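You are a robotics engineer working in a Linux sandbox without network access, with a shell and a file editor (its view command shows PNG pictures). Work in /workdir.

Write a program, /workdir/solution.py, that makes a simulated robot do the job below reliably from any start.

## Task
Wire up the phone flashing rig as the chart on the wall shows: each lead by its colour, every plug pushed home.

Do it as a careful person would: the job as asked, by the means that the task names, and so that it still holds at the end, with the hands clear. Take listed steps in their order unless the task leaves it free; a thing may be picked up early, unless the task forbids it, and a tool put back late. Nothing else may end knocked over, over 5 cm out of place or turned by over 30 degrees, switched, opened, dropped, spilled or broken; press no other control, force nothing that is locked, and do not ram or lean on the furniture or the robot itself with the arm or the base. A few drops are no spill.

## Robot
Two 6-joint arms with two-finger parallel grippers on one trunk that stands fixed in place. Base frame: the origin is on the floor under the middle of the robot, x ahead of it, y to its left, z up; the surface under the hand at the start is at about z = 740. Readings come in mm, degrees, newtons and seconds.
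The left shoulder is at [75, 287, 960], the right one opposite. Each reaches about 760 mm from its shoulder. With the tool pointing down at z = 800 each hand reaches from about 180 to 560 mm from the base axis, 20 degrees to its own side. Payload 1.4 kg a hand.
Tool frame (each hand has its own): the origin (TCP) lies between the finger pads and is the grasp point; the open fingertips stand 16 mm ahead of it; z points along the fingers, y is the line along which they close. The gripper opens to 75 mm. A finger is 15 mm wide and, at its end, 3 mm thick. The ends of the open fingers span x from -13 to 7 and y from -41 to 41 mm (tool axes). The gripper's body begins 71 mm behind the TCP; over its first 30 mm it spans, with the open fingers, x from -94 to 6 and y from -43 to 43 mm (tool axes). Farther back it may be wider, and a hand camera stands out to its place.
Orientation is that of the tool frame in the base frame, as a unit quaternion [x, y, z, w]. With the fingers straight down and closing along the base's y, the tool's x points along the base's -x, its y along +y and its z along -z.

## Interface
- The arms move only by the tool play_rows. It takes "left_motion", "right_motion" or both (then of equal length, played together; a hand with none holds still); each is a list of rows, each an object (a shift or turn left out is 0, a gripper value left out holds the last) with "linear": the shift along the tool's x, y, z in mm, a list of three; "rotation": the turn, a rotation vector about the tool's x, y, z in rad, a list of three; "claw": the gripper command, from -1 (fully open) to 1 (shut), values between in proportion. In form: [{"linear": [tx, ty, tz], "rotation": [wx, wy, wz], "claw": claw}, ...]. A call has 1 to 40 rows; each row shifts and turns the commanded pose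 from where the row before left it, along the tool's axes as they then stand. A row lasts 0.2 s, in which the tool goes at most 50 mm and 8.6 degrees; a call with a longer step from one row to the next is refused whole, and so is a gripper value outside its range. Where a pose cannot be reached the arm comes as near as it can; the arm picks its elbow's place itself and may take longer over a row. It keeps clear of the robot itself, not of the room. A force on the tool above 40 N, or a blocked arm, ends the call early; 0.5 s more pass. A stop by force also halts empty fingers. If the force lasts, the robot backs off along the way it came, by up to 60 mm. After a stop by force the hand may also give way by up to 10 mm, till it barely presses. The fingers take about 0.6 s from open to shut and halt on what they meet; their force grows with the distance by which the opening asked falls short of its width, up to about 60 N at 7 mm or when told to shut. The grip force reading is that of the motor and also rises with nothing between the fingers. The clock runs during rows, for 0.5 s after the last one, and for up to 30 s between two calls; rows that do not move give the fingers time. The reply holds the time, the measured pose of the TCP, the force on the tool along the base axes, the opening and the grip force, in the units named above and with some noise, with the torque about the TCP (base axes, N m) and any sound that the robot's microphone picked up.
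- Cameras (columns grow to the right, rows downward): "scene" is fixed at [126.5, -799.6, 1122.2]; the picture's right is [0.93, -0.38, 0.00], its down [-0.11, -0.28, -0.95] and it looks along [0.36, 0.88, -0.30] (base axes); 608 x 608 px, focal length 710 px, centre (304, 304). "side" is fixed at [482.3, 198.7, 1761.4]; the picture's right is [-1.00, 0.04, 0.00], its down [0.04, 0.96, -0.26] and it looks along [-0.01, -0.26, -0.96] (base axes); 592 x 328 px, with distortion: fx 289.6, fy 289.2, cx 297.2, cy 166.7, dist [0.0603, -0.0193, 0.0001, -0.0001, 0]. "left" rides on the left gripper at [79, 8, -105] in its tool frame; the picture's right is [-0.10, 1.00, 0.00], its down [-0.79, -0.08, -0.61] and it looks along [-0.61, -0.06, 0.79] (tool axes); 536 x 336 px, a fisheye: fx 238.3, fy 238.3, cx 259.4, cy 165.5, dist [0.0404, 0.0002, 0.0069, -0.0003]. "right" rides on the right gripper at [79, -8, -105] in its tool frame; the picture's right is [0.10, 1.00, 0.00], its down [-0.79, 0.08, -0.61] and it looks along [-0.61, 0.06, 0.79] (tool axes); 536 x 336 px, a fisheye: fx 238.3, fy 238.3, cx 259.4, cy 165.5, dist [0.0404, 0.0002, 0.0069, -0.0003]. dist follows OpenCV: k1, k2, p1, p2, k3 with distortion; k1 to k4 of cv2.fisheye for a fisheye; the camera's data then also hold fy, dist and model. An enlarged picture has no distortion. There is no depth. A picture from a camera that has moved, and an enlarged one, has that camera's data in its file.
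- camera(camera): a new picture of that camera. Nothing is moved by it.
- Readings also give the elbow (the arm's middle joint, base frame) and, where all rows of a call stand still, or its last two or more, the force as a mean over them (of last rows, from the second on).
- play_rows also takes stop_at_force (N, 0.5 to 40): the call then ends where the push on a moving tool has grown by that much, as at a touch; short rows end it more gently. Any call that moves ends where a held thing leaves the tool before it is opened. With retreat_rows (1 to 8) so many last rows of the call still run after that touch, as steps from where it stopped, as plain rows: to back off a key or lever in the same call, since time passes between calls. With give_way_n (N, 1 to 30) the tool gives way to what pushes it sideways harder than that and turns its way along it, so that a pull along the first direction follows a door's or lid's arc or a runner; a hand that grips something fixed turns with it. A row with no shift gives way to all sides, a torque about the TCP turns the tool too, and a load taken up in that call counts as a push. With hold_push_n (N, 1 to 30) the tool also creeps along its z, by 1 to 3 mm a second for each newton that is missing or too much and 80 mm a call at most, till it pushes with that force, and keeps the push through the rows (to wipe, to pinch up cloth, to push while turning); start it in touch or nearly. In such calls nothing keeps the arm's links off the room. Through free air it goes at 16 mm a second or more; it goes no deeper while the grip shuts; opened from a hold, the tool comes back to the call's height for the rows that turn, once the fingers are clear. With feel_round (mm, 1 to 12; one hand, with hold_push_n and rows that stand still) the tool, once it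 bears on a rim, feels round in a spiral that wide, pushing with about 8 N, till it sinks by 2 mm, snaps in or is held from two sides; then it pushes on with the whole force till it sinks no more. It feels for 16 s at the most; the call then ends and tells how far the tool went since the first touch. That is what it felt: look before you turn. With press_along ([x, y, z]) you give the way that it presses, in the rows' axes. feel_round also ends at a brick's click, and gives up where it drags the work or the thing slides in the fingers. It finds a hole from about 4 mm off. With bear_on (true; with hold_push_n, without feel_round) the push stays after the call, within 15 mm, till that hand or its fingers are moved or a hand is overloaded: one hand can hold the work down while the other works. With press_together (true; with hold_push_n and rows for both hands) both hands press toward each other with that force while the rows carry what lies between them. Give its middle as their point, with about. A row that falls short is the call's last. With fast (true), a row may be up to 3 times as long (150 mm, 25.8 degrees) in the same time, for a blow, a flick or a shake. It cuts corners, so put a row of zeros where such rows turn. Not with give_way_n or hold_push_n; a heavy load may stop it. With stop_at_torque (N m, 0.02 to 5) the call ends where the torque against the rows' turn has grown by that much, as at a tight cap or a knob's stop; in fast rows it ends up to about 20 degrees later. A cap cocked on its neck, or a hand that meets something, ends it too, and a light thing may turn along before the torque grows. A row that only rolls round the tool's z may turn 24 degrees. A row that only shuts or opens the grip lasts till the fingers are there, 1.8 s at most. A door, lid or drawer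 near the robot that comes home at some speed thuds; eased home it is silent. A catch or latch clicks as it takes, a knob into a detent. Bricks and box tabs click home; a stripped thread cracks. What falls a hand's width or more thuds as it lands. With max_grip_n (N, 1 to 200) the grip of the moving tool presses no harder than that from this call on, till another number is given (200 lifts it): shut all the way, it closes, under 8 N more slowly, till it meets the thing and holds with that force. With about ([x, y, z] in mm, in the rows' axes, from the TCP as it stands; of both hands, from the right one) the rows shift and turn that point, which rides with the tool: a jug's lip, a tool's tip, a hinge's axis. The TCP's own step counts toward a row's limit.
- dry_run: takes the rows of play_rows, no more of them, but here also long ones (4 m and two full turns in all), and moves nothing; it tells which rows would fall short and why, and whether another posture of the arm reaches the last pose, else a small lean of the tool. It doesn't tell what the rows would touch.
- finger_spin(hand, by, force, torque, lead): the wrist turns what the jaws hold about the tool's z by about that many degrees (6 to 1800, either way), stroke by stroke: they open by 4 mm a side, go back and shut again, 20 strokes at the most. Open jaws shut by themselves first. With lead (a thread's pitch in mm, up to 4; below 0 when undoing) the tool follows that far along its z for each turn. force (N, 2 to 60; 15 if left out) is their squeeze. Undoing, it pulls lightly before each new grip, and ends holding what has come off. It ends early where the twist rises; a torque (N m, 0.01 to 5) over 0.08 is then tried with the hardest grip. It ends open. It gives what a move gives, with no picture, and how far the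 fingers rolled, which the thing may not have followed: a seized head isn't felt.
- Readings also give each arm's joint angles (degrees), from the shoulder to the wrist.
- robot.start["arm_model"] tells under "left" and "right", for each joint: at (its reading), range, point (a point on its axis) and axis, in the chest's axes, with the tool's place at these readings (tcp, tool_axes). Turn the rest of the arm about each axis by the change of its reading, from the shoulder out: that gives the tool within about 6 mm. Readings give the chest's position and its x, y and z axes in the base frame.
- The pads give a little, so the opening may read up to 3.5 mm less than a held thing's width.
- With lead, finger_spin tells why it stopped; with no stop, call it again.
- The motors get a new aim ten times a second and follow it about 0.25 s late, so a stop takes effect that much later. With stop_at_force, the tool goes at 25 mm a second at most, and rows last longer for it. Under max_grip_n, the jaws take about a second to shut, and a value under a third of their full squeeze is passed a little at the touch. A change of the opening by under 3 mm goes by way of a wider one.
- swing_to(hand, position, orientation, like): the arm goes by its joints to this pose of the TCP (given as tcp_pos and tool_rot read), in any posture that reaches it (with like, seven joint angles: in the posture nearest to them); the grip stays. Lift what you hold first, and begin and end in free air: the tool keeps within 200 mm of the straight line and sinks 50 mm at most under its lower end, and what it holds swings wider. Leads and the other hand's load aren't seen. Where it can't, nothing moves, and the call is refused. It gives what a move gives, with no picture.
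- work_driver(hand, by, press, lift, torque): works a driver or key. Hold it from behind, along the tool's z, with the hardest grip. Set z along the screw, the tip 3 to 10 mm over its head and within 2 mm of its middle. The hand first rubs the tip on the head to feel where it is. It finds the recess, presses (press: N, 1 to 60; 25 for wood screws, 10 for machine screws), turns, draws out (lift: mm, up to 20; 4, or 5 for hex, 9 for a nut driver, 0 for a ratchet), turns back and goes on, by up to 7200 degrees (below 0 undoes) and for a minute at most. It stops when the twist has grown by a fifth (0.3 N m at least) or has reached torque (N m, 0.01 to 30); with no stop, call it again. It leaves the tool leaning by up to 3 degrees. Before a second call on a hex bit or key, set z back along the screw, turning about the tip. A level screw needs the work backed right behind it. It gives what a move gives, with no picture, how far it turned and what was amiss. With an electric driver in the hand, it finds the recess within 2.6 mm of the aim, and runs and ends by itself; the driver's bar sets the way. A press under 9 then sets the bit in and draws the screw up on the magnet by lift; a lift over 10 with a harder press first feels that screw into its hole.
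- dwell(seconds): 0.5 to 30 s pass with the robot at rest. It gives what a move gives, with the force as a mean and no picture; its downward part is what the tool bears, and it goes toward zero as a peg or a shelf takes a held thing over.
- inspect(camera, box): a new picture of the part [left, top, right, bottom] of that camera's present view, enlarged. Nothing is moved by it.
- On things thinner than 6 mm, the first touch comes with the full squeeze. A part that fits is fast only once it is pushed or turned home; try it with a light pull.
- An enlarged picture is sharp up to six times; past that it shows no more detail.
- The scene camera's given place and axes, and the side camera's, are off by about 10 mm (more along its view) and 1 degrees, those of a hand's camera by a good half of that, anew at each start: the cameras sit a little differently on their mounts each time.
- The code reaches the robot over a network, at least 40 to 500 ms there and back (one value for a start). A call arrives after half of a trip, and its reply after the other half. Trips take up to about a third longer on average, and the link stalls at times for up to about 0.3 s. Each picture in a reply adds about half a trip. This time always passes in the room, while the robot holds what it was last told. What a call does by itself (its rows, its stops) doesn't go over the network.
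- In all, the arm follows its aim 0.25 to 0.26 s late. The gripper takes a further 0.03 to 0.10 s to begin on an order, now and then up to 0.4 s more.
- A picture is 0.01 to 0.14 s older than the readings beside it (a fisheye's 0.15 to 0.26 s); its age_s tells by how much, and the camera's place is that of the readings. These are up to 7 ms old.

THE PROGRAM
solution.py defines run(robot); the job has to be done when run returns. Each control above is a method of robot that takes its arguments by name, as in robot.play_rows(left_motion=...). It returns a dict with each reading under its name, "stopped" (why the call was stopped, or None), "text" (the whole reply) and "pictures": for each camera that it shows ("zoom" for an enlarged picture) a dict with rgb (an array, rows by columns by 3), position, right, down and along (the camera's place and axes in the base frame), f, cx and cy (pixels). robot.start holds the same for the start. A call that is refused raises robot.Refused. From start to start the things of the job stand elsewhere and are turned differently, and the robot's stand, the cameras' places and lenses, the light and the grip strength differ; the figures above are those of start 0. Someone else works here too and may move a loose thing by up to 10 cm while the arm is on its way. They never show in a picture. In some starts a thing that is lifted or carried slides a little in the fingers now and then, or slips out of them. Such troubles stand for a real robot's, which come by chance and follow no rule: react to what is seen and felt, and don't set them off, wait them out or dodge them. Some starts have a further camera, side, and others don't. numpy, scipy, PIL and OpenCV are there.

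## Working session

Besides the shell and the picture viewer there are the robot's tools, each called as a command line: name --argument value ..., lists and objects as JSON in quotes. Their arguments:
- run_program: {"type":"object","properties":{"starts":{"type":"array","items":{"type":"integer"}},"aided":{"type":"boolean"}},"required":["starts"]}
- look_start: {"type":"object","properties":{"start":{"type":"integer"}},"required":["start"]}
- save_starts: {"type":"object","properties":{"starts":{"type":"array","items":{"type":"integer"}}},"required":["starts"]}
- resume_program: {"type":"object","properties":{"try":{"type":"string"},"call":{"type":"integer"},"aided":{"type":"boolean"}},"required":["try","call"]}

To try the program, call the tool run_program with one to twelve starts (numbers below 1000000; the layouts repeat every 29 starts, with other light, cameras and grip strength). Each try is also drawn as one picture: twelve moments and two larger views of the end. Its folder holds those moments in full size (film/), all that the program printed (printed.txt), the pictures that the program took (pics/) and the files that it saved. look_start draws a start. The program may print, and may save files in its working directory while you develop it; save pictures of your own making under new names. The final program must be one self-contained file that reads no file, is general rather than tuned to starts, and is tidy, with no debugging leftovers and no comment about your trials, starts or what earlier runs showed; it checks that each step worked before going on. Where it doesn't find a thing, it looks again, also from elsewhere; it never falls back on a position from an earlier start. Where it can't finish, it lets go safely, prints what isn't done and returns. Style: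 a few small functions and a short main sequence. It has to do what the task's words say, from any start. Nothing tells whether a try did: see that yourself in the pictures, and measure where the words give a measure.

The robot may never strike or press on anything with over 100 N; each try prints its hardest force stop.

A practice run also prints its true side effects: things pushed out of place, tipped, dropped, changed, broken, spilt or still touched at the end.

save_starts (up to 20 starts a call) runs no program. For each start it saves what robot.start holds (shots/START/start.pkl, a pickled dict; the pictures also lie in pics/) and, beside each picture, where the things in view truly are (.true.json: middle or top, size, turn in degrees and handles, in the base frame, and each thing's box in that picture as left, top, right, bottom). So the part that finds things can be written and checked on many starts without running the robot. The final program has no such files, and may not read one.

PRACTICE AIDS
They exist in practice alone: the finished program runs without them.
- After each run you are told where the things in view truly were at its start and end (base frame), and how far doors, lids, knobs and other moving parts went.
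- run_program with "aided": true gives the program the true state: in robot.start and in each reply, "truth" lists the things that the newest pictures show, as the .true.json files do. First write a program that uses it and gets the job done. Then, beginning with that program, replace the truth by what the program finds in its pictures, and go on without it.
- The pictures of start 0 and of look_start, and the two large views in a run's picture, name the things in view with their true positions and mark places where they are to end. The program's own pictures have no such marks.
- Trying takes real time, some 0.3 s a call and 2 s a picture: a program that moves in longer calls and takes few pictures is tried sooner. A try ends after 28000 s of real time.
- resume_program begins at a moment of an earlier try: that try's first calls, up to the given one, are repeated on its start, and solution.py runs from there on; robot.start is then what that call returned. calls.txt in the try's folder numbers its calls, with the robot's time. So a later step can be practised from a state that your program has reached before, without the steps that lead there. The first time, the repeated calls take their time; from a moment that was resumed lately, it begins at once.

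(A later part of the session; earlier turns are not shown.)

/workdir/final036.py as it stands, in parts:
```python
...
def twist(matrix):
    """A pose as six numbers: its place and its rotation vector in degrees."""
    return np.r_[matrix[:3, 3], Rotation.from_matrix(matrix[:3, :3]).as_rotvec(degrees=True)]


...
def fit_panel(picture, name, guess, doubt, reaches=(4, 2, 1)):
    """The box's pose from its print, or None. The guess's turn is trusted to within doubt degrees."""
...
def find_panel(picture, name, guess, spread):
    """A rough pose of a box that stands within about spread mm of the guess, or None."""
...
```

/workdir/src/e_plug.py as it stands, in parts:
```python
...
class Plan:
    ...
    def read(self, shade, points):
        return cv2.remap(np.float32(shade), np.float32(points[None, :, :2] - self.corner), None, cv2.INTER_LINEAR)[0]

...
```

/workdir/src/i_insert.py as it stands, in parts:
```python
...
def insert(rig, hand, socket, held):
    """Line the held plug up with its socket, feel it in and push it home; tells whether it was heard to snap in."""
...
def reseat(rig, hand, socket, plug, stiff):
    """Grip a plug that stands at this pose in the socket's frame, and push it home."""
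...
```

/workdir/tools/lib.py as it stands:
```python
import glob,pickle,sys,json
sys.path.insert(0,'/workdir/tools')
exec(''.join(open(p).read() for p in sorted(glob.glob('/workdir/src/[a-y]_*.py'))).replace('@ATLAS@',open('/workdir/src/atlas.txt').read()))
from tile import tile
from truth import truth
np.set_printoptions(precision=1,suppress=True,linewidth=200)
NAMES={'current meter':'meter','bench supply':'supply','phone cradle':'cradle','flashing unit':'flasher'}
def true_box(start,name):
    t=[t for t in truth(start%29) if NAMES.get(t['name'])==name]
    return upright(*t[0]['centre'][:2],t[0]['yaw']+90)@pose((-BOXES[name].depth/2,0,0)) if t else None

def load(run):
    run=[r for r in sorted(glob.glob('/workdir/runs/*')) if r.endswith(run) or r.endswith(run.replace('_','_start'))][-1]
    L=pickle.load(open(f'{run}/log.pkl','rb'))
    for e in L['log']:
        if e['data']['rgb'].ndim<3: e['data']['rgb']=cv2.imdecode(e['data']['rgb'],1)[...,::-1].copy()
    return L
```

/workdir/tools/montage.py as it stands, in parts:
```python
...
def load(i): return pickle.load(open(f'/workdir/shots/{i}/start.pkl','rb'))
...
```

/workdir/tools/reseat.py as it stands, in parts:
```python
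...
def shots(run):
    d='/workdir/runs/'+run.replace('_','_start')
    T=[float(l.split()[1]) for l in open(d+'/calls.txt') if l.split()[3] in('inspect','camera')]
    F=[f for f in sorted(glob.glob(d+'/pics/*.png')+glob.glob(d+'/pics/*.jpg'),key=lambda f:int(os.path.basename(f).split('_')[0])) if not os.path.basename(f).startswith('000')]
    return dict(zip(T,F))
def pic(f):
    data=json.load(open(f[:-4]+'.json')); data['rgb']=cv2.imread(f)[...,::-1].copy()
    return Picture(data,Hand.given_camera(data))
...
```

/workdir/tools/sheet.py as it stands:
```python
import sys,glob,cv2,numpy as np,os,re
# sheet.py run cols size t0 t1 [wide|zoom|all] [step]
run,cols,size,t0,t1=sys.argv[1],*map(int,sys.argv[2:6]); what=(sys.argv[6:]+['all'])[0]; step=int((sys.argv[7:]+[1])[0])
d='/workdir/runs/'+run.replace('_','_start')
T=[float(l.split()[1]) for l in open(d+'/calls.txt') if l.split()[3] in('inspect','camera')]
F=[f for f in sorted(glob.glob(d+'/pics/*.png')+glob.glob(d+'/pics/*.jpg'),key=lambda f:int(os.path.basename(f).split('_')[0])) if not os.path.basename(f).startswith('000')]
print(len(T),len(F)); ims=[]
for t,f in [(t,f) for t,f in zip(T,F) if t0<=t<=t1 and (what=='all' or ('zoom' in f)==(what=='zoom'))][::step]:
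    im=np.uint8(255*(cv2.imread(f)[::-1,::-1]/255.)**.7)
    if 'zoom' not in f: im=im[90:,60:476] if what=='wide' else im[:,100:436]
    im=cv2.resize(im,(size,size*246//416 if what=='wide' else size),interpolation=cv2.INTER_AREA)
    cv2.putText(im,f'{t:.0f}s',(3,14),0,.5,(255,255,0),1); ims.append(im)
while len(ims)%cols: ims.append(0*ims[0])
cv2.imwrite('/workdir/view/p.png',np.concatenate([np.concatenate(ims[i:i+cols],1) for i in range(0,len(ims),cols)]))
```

View /workdir/view/p.png

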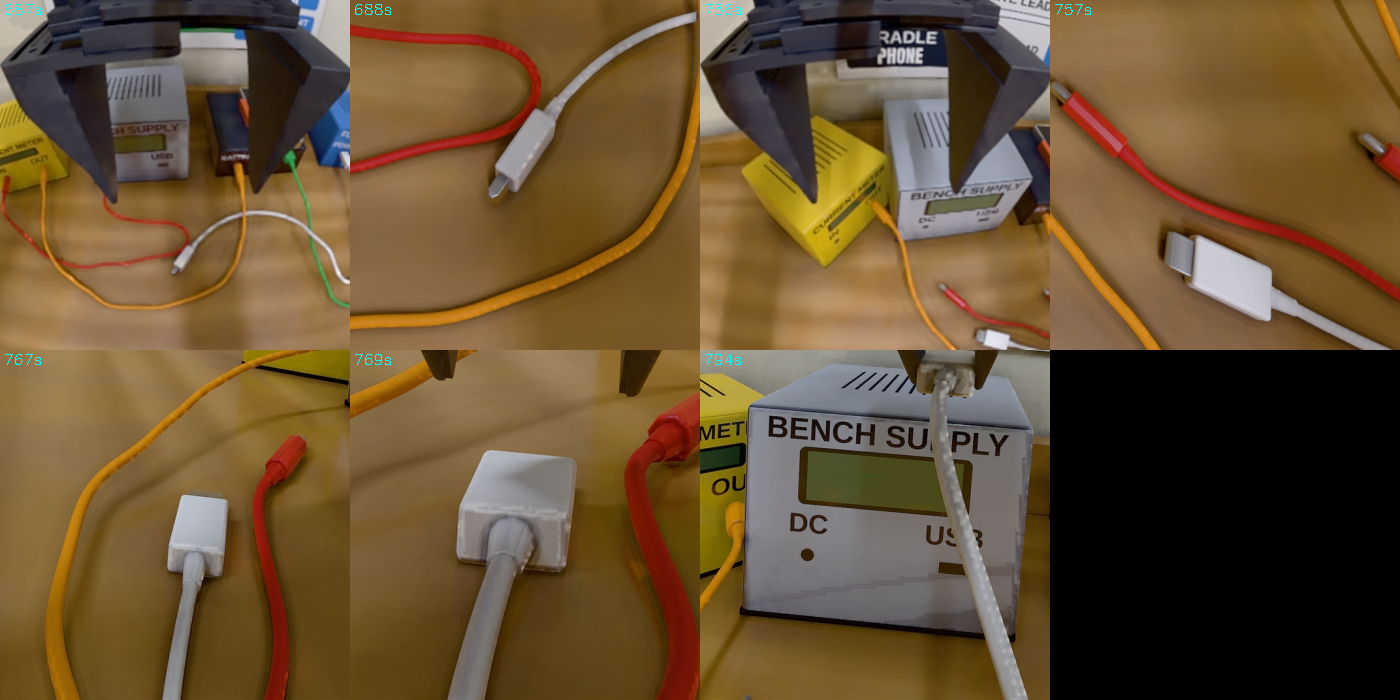

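```bash
cd /workdir && python3 tools/sheet.py 037_213 10 140 1300 2000 all 1 && cp view/p.png view/a.png && python3 tools/sheet.py 037_220 10 140 640 860 all 1 && python3 -c "
import cv2,numpy as np
cv2.imwrite('view/p.png',np.concatenate([cv2.imread('view/a.png')[:420],cv2.imread('view/p.png')]))"
```

```text
392 392
250 250
```

View /workdir/view/p.png

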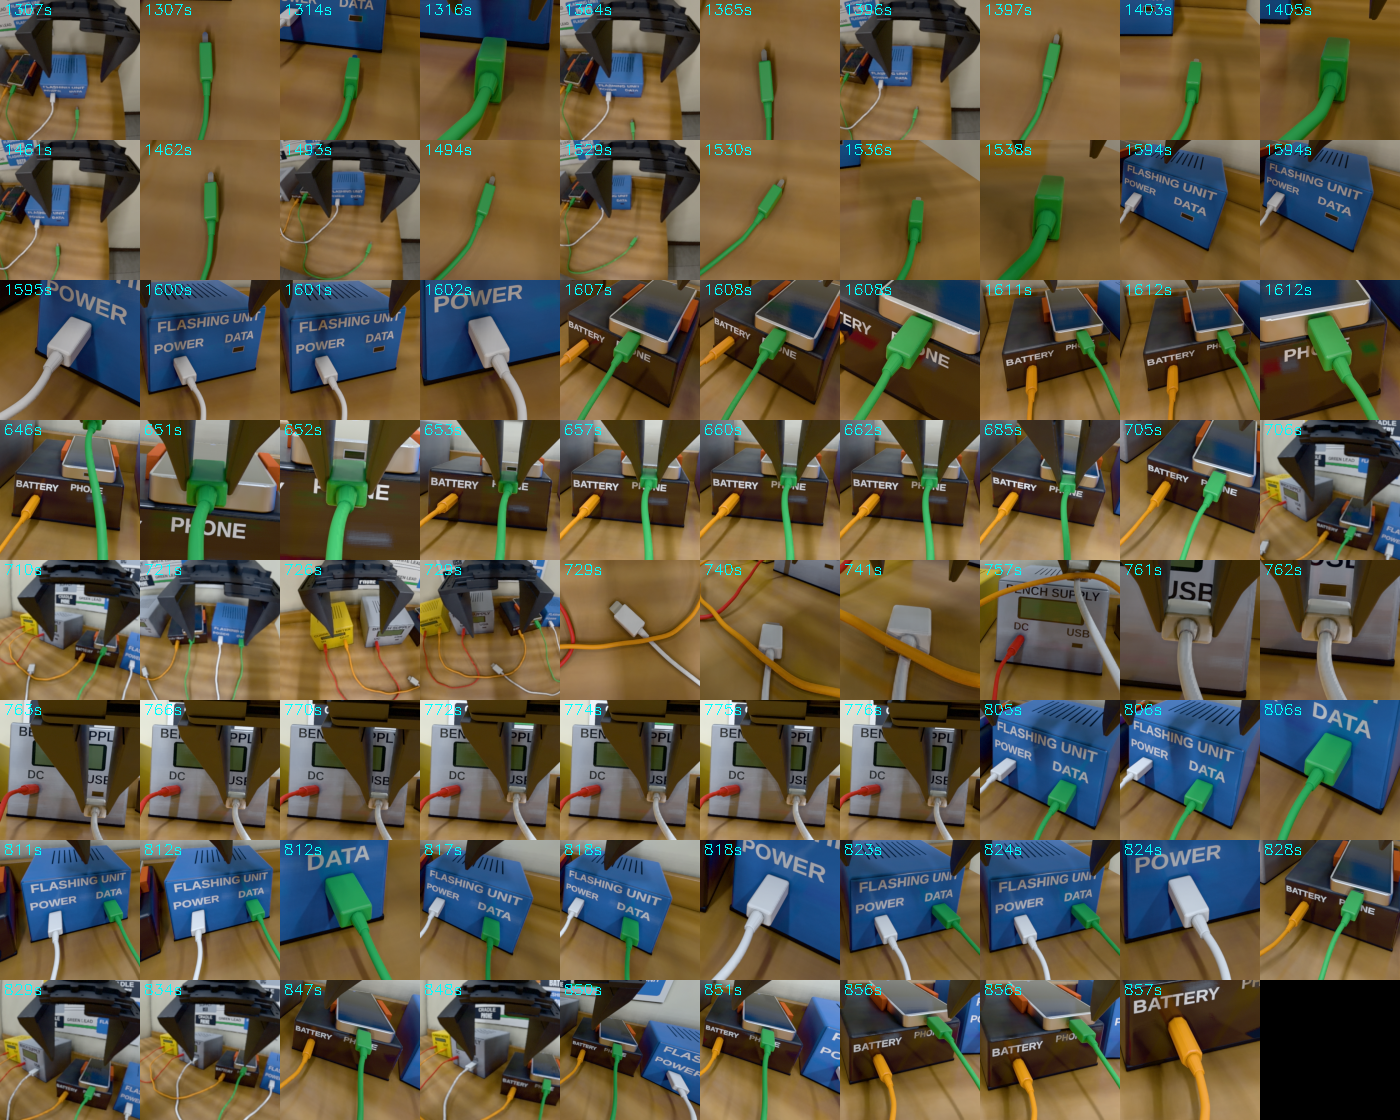

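```bash
cd /workdir && cat > solution.py <<'EOF'
import numpy as np, cv2
def run(robot):
    r = robot.dwell(seconds=0.5)
    for s in ('left','right'):
        print(s, r[s+'_tcp_pos'], r[s+'_tool_rot'], r[s+'_finger_gap'], r[s+'_force'])
    ims=[robot.camera(camera=c)['pictures'][c]['rgb'][::-1,::-1] for c in ('left','right')]
    sc=robot.inspect(camera='scene',box=[0,200,330,530])['pictures']['zoom']['rgb']
    cv2.imwrite('see.png',np.concatenate([np.concatenate(ims),cv2.resize(sc,(672,672))],1)[...,::-1])
EOF
python3 - <<'EOF'
import sys; sys.path.insert(0,'/workdir/tools')
__name__='x'
exec(open('/workdir/tools/reseat.py').read())
S=shots('037_221')
for t,f in S.items():
    if 680<t<770: print(t,f,json.load(open(f[:-4]+'.json'))['position'])
EOF
```

```text
684.2 /workdir/runs/037_start221/pics/514_left.png [361.2, 171.3, 1035.6]
684.8 /workdir/runs/037_start221/pics/515_zoom.png [361.2, 171.3, 1035.6]
687.4 /workdir/runs/037_start221/pics/518_left.png [270.6, 38.5, 1035.0]
688.0 /workdir/runs/037_start221/pics/519_zoom.png [270.6, 38.5, 1035.1]
756.1 /workdir/runs/037_start221/pics/559_left.png [361.7, 171.5, 1034.6]
756.7 /workdir/runs/037_start221/pics/560_zoom.png [361.8, 171.8, 1034.5]
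767.2 /workdir/runs/037_start221/pics/566_zoom.png [285.2, -70.7, 850.4]
769.0 /workdir/runs/037_start221/pics/568_zoom.png [287.6, -71.3, 805.3]
```

resume_program --try "037_start221" --call 495

```text
start 221: the program ran to its end; ended at 732 s after 4 calls; force stops 0; side effects: fl red lead is still touched; picture: runs/038_start221/film.png
truly, at the start (base frame, mm): red lead middle [453.0, 117.0, 742.0]; red plug middle [452.0, 363.0, 745.0], turned 0.0 degrees; red plug middle [457.0, -129.0, 745.0], turned -180.0 degrees; orange lead middle [354.0, 61.0, 742.0]; orange plug middle [322.0, 306.0, 745.0], turned 8.0 degrees; orange plug middle [390.0, -183.0, 745.0], turned -172.0 degrees; white lead middle [438.0, -95.0, 743.0]; white plug middle [476.0, 149.0, 746.0], turned -17.0 degrees; white plug middle [418.0, -339.0, 744.0], turned 175.0 degrees; green lead middle [306.0, -97.0, 742.0]; green plug middle [305.0, 148.0, 744.0], turned 7.0 degrees; green plug middle [281.0, -342.0, 745.0], turned 173.0 degrees; bench supply middle [558.0, 85.0, 795.0], turned -90.0 degrees; current meter middle [548.0, 271.0, 788.0], turned -76.0 degrees; phone cradle middle [559.0, -90.0, 776.0], turned -90.0 degrees; flashing unit middle [550.0, -277.0, 783.0], turned -99.0 degrees
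truly, at the end (base frame, mm): red lead middle [394.0, 111.0, 781.0]; red plug middle [469.0, 281.0, 776.0], turned -68.0 degrees; red plug middle [473.0, 117.0, 777.0], turned -78.0 degrees; orange lead middle [365.0, 75.0, 759.0]; orange plug middle [484.0, 221.0, 775.0], turned -76.0 degrees; orange plug middle [474.0, -54.0, 766.0], turned -92.0 degrees; white lead middle [324.0, -142.0, 750.0]; white plug middle [351.0, 50.0, 745.0], turned -23.0 degrees; white plug middle [480.0, -233.0, 776.0], turned -95.0 degrees; green lead middle [350.0, -197.0, 764.0]; green plug middle [473.0, -113.0, 803.0], turned -88.0 degrees; green plug middle [471.0, -299.0, 776.0], turned -98.0 degrees; bench supply middle [558.0, 85.0, 795.0], turned -90.0 degrees; phone cradle middle [559.0, -90.0, 776.0], turned -90.0 degrees; current meter middle [548.0, 271.0, 788.0], turned -76.0 degrees; flashing unit middle [550.0, -277.0, 783.0], turned -99.0 degrees
left [363.9, 402.5, 956.1] [-0.168, 0.894, 0.075, 0.409] 75.1 [0.1, -1.0, 0.0]
right [338.6, 7.9, 807.4] [0.787, -0.546, -0.15, -0.245] 6.3 [4.9, 7.5, -1.2]
```

View /workdir/runs/038_start221/see.png

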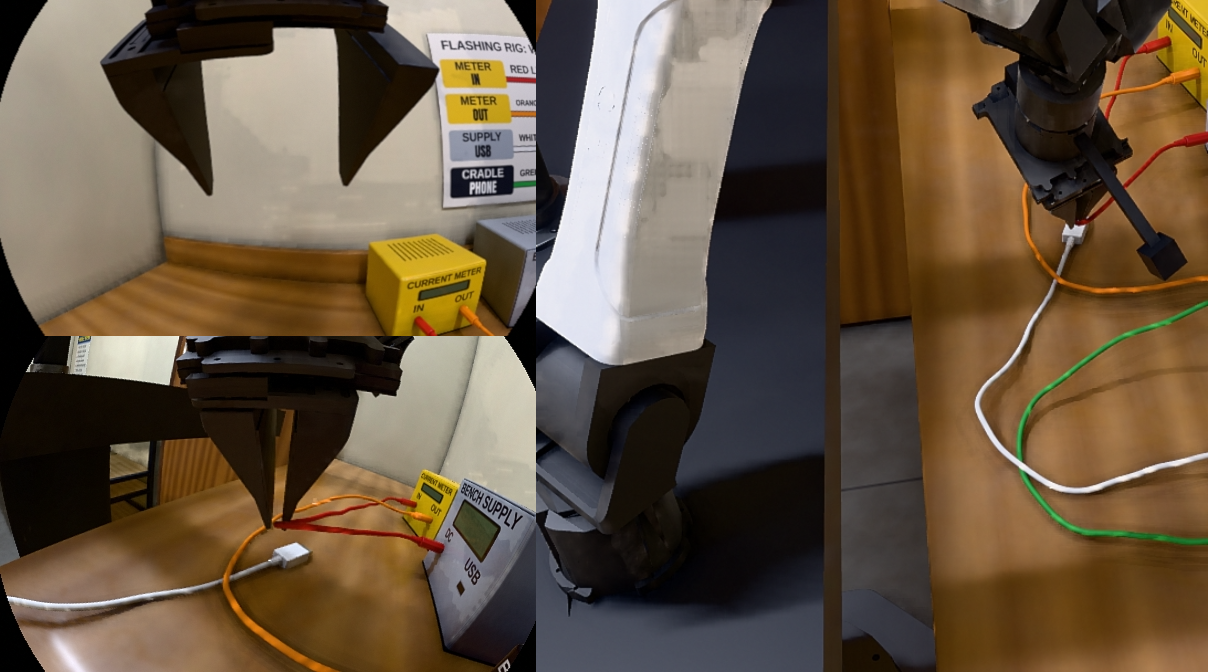

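```bash
cd /workdir; cat dev/catch.py | tail -50; cat dev/drag.py | tail -40
```

```text
def probe(rig, hand, socket, held):
    track_box(rig, hand, socket.box)
    hand.travel(before(rig, socket, held, 40, 16), 6)
    grid = [(0, z) for z in (0, 2, 4, -2, 6, 1, 3, -1, -3)] + [(y, z) for z in (0, 2.5) for y in (1, -1, 2, -2, 3, -3)]
    for k, (y, z) in enumerate(grid):
        if k % 7 == 0:
            held = check_hold(rig, hand, socket, held)
            resight(rig, hand, socket.box, (8, 3, 1))
        def at(gap):
            return shifted(before(rig, socket, held, gap, z), y * rig.place(socket)[:3, 1])
        hand.move(at(10), 1, tries=2)
        resight(rig, hand, socket.box, (4, 1))
        for gap, tries in ((7, 1), (5, 1), (3, 1), (2, 2)):
            hand.move(at(gap), 1.2, tries=tries)
        def tip():
            return twist(inverse(rig.place(socket)) @ hand.pose() @ held @ pose((socket.kind.tip, 0, 0)))
        start = tip()
        way = rig.place(socket)[:3, 0] @ hand.pose()[:3, :3]
        hand.play([{'linear': (way * (2.5 if socket.kind.tip > 8 else 2.1)).tolist()}] * 5 + [{}] * 2)
        end, force, heard = tip(), hand.reading('force'), hand.reply.get('heard')
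        keep = rig.boxes[socket.box]
        seen = resight(rig, hand, socket.box, (8, 3, 1))
        note('PROBE', hand.side, socket.label, (y, z), start[:3], end[:5], force, heard, seen, tip()[:3])
        rig.boxes[socket.box] = keep
        hand.move(shifted(hand.pose(), -16 * rig.place(socket)[:3, 0]), step=6, tries=1)
        if not holds(hand, socket.kind):
            break
    raise TimeoutError


def run(robot):
    global insert
    insert = probe
    HOISTS.clear()
    robot = Counted(robot)
    hands = Hand(robot, 'left'), Hand(robot, 'right')
    try:
        rig = Rig(hands, survey(hands))
        y = round(robot.start['left_tcp_pos'][1] * 10)
        connect(rig, CHART[(7, 5, 4, 1, 6, 7)[y % 6]], 0)
    except (Trouble, TimeoutError) as trouble:
        print(trouble)
    finally:
        dump(robot, cal=[(h.mount, h.offsets) for h in hands])
def run(robot):
    robot = Counted(robot)
    hands = Hand(robot, 'left'), Hand(robot, 'right')
    rig = Rig(hands, survey(hands))
    try:
        for socket in (CHART[4], CHART[5], CHART[3], CHART[0]):
            try:
                plug, plan = find_plug(rig, socket)
                for tilt, force in ((0, 3), (25, 6)):
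                    note('=====', socket.label, tilt, force, twist(plug))
                    lean = 24 * np.sign(plug[0, 1])
                    ways = list(rig.grasps(hands, socket.kind, plug, [Grasp(tilt, 0, l, 0) for l in (lean, lean / 2)]))
                    if not ways:
                        note('no way'); continue
                    hand, grasp = ways[0]
                    tool = hold(socket.kind, grasp)
                    rig.call(hand).grip(30)
                    plug = sight_plug(rig, hand, socket, plug, tool)
                    goal = plug @ aimed((-14, 0, socket.kind.height / 2), 0, grasp.tilt, grasp.lean) @ pose((-min(6, tilt / 2), 0, -16))
                    hand.grip(0)
                    hand.move(raised(goal, 10), 1.2)
                    for h in (5, 1, -2):
                        hand.move(raised(goal, h), tries=1)
                    note('down', grasp, twist(inverse(goal) @ hand.pose()), hand.reading('force'))
                    hand.exert(np.array([0, 0, -force]), goal[:3, 3])
                    note('pressed', twist(inverse(goal) @ hand.pose()), hand.reading('force'))
                    log('down', hand, hand.zoom(apply(hand.pose(), block(-30, 30, 30, 10, 10))))
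                    start = hand.pose()
                    hand.move(shifted(start, (-30, 0, 0)), step=4, tries=1)
                    note('dragged', (hand.pose() - start)[:3, 3], hand.reading('force'))
                    log('down', hand, hand.zoom(apply(hand.pose(), block(-30, 30, 30, 10, 10))))
                    hand.move(raised(hand.pose(), 40), tries=1)
                    new, plan = find_plug(rig, socket)
                    note('RESULT', socket.label, tilt, force, (new - plug)[:3, 3], heading(new) - heading(plug))
                    plug = new
            except Trouble as trouble:
                note('TROUBLE', trouble)
                for hand in hands: rest(hand)
    finally:
        dump(robot, cal=[(h.mount, h.offsets) for h in hands])
```

```bash
cd /workdir && cp final036.py solution.py && cat > /tmp/t6.py <<'EOF'
import glob,re,numpy as np
rows=[]
for f in sorted(glob.glob('/workdir/runs/03[0-5]*/notes.txt')+glob.glob('/workdir/runs/02[4-9]*/notes.txt')):
    L=open(f).read().splitlines()
    for i,l in enumerate(L):
        m=re.search(r'relay (left|right) ([\d.]+) \[([^\]]*)\] Grasp\(([^)]*)\) to \[([^\]]*)\]',l)
        if not m: continue
        to=np.array(m[5].split(),float)
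        g=next((re.search(r'gap ([-\d.]+)',x)[1] for x in L[i:i+8] if re.search(r'gap ([-\d.]+)',x)),None)
        e=next((x for x in L[i:i+25] if 'examine' in x and x.strip().endswith(']') and '[(' in x),None)
        p=np.array(e.rsplit('[',1)[1][:-1].split(),float) if e else None
        rows.append((float(m[2]),float(g or -1),None if p is None else round(np.linalg.norm(p[:2]-to[:2])),round(to[3]),f.split('/')[-2]))
for w in sorted({r[0] for r in rows}):
    print(w,' '.join(f'{r[1]}:{r[2]}' for r in sorted((r for r in rows if r[0]==w),key=lambda r:r[1])))
EOF
python3 /tmp/t6.py
cat > /tmp/t7.py <<'EOF'
import sys,time; sys.path.insert(0,'/workdir/tools')
__name__='x'
exec(open('/workdir/tools/reseat.py').read())
S=shots('037_220'); name='cradle'; T=np.array(list(S))
for t in (662,685,705,706,710,828,829,834,847,850):
    p=pic(S[T[np.argmin(abs(T-t))]]); t0=time.time()
    wide=p.rgb.shape[0]!=p.rgb.shape[1]
    r=find_panel(p,name,true_box(220,name),110 if wide else 36); f=None if r is None or wide else fit_panel(p,name,r,15)
    print(t,wide,round(p.score,2),None if r is None else twist(r),None if f is None else twist(f),getattr(p,'note',0),round(time.time()-t0,1))
print(twist(true_box(220,name)))
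EOF
python3 /tmp/t7.py
```

```text
4.5 2.0:39 2.3:41 2.5:40 2.5:42 2.6:40 2.7:41 3.1:29 3.3:10 3.4:40 3.4:29 3.5:22 3.5:38 3.5:3 3.6:10 3.7:47 3.8:40 3.8:29 3.8:45 3.8:93 4.1:84 4.3:36 4.4:33 12.2:9 12.7:11
11.0 8.2:41 9.8:4 15.9:41
14.0 -1.0:None -1.0:None -1.0:None 5.7:24 6.3:65 6.6:49 7.8:3 7.8:2 7.9:1 7.9:3 7.9:1 8.0:0 8.0:1 8.0:1 8.0:6 8.0:7 8.0:4 8.0:2 8.0:2 8.0:3 8.0:1 8.0:7 8.0:4 8.1:7 8.1:3 8.1:4 8.1:2 8.1:5 8.1:None 8.1:3 8.1:7 8.1:4 8.1:2 8.1:4 8.1:7 8.1:1 8.1:8 8.1:9 8.1:8 8.1:5 8.1:1 8.2:2 8.2:4 8.2:7 8.2:7 8.2:1 8.2:5 8.2:3 8.2:2 8.2:10 8.2:8 8.2:9 8.2:None 8.2:6 8.2:None 8.3:7 8.3:7 8.3:6 8.3:7 8.3:4 8.3:6 8.4:7 8.4:5 8.4:4 8.4:3 8.4:5 8.4:10 8.4:6 8.4:1 8.4:5 8.4:7 8.4:10 8.4:3 8.5:1 8.5:8 8.5:2 8.5:3 8.5:10 8.5:3 8.6:3 8.6:6 8.6:6 8.7:2 8.7:76 8.7:150 8.8:3 9.6:128 9.9:36 10.2:47 10.2:6 10.4:45 11.3:6 11.8:10 11.9:7 12.1:2 12.1:2 12.1:11 12.1:8 12.2:21 12.2:492 12.3:3 12.3:2 12.3:6 12.3:3 12.3:95 12.4:3 12.4:6 12.4:10 12.5:2 12.5:3 12.6:12 12.6:2 12.6:8 12.6:49 12.7:1 12.7:15 12.9:9 13.3:7 13.7:10 13.9:2 14.6:4 17.8:1
17.0 6.3:79 6.3:214 6.4:83 7.7:54 9.1:17 9.1:2 9.2:8 9.2:4 9.3:4 9.3:6 9.3:0 9.3:1 9.4:1 9.4:3 9.4:2 9.5:2 9.5:6 9.6:10 9.6:3 9.6:284 9.8:161 15.4:17 15.7:1 15.7:15 15.7:6 15.7:173 15.8:3 15.8:2 15.8:0 15.8:2 15.8:16 15.8:1 15.8:5 15.8:None 15.9:19 15.9:9 15.9:22 15.9:11 16.0:3 16.0:15 16.0:4 16.0:486 16.1:4 16.1:7 16.1:6 16.2:5 16.3:11 16.4:1 16.9:7
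662 False 0.51 [478.7 -95.  735.5   1.    0.    7. ] [473.3 -97.2 736.8  -1.    2.2   3.8] (50, 51, 74) 0.5
685 False 0.57 [ 470.2 -100.1  737.7   -3.    -0.2    1. ] [471.4 -98.3 735.4  -1.2   2.3   4. ] (51, 51, 74) 0.4
705 False 0.51 [ 495.3 -106.9  731.3    3.     0.    16. ] [ 491.2 -111.6  734.3   -1.1    1.8   11.8] (47, 49, 74) 0.4
706 True 0.42 None None 0 1.7
710 True 0.4 None None 0 1.6
828 False 0.54 [ 494.4 -105.7  731.2    2.     0.3   16. ] [ 490.7 -108.7  733.6   -1.2    1.8   12.2] (47, 48, 74) 0.4
829 True 0.43 None None 0 1.6
834 True 0.4 None None 0 1.6
847 False 0.58 [ 492.6 -109.5  735.4   -2.    -0.3   10. ] [ 489.3 -109.8  736.    -1.2    3.1   11.7] (47, 48, 74) 0.4
850 False 0.53 [ 489.9 -110.8  737.6   -2.     0.1   10. ] [ 486.  -110.6  736.4   -1.7    7.4   11.3] (41, 48, 74) 0.4
[466.2 -92.9 740.    0.    0.    4. ]
```

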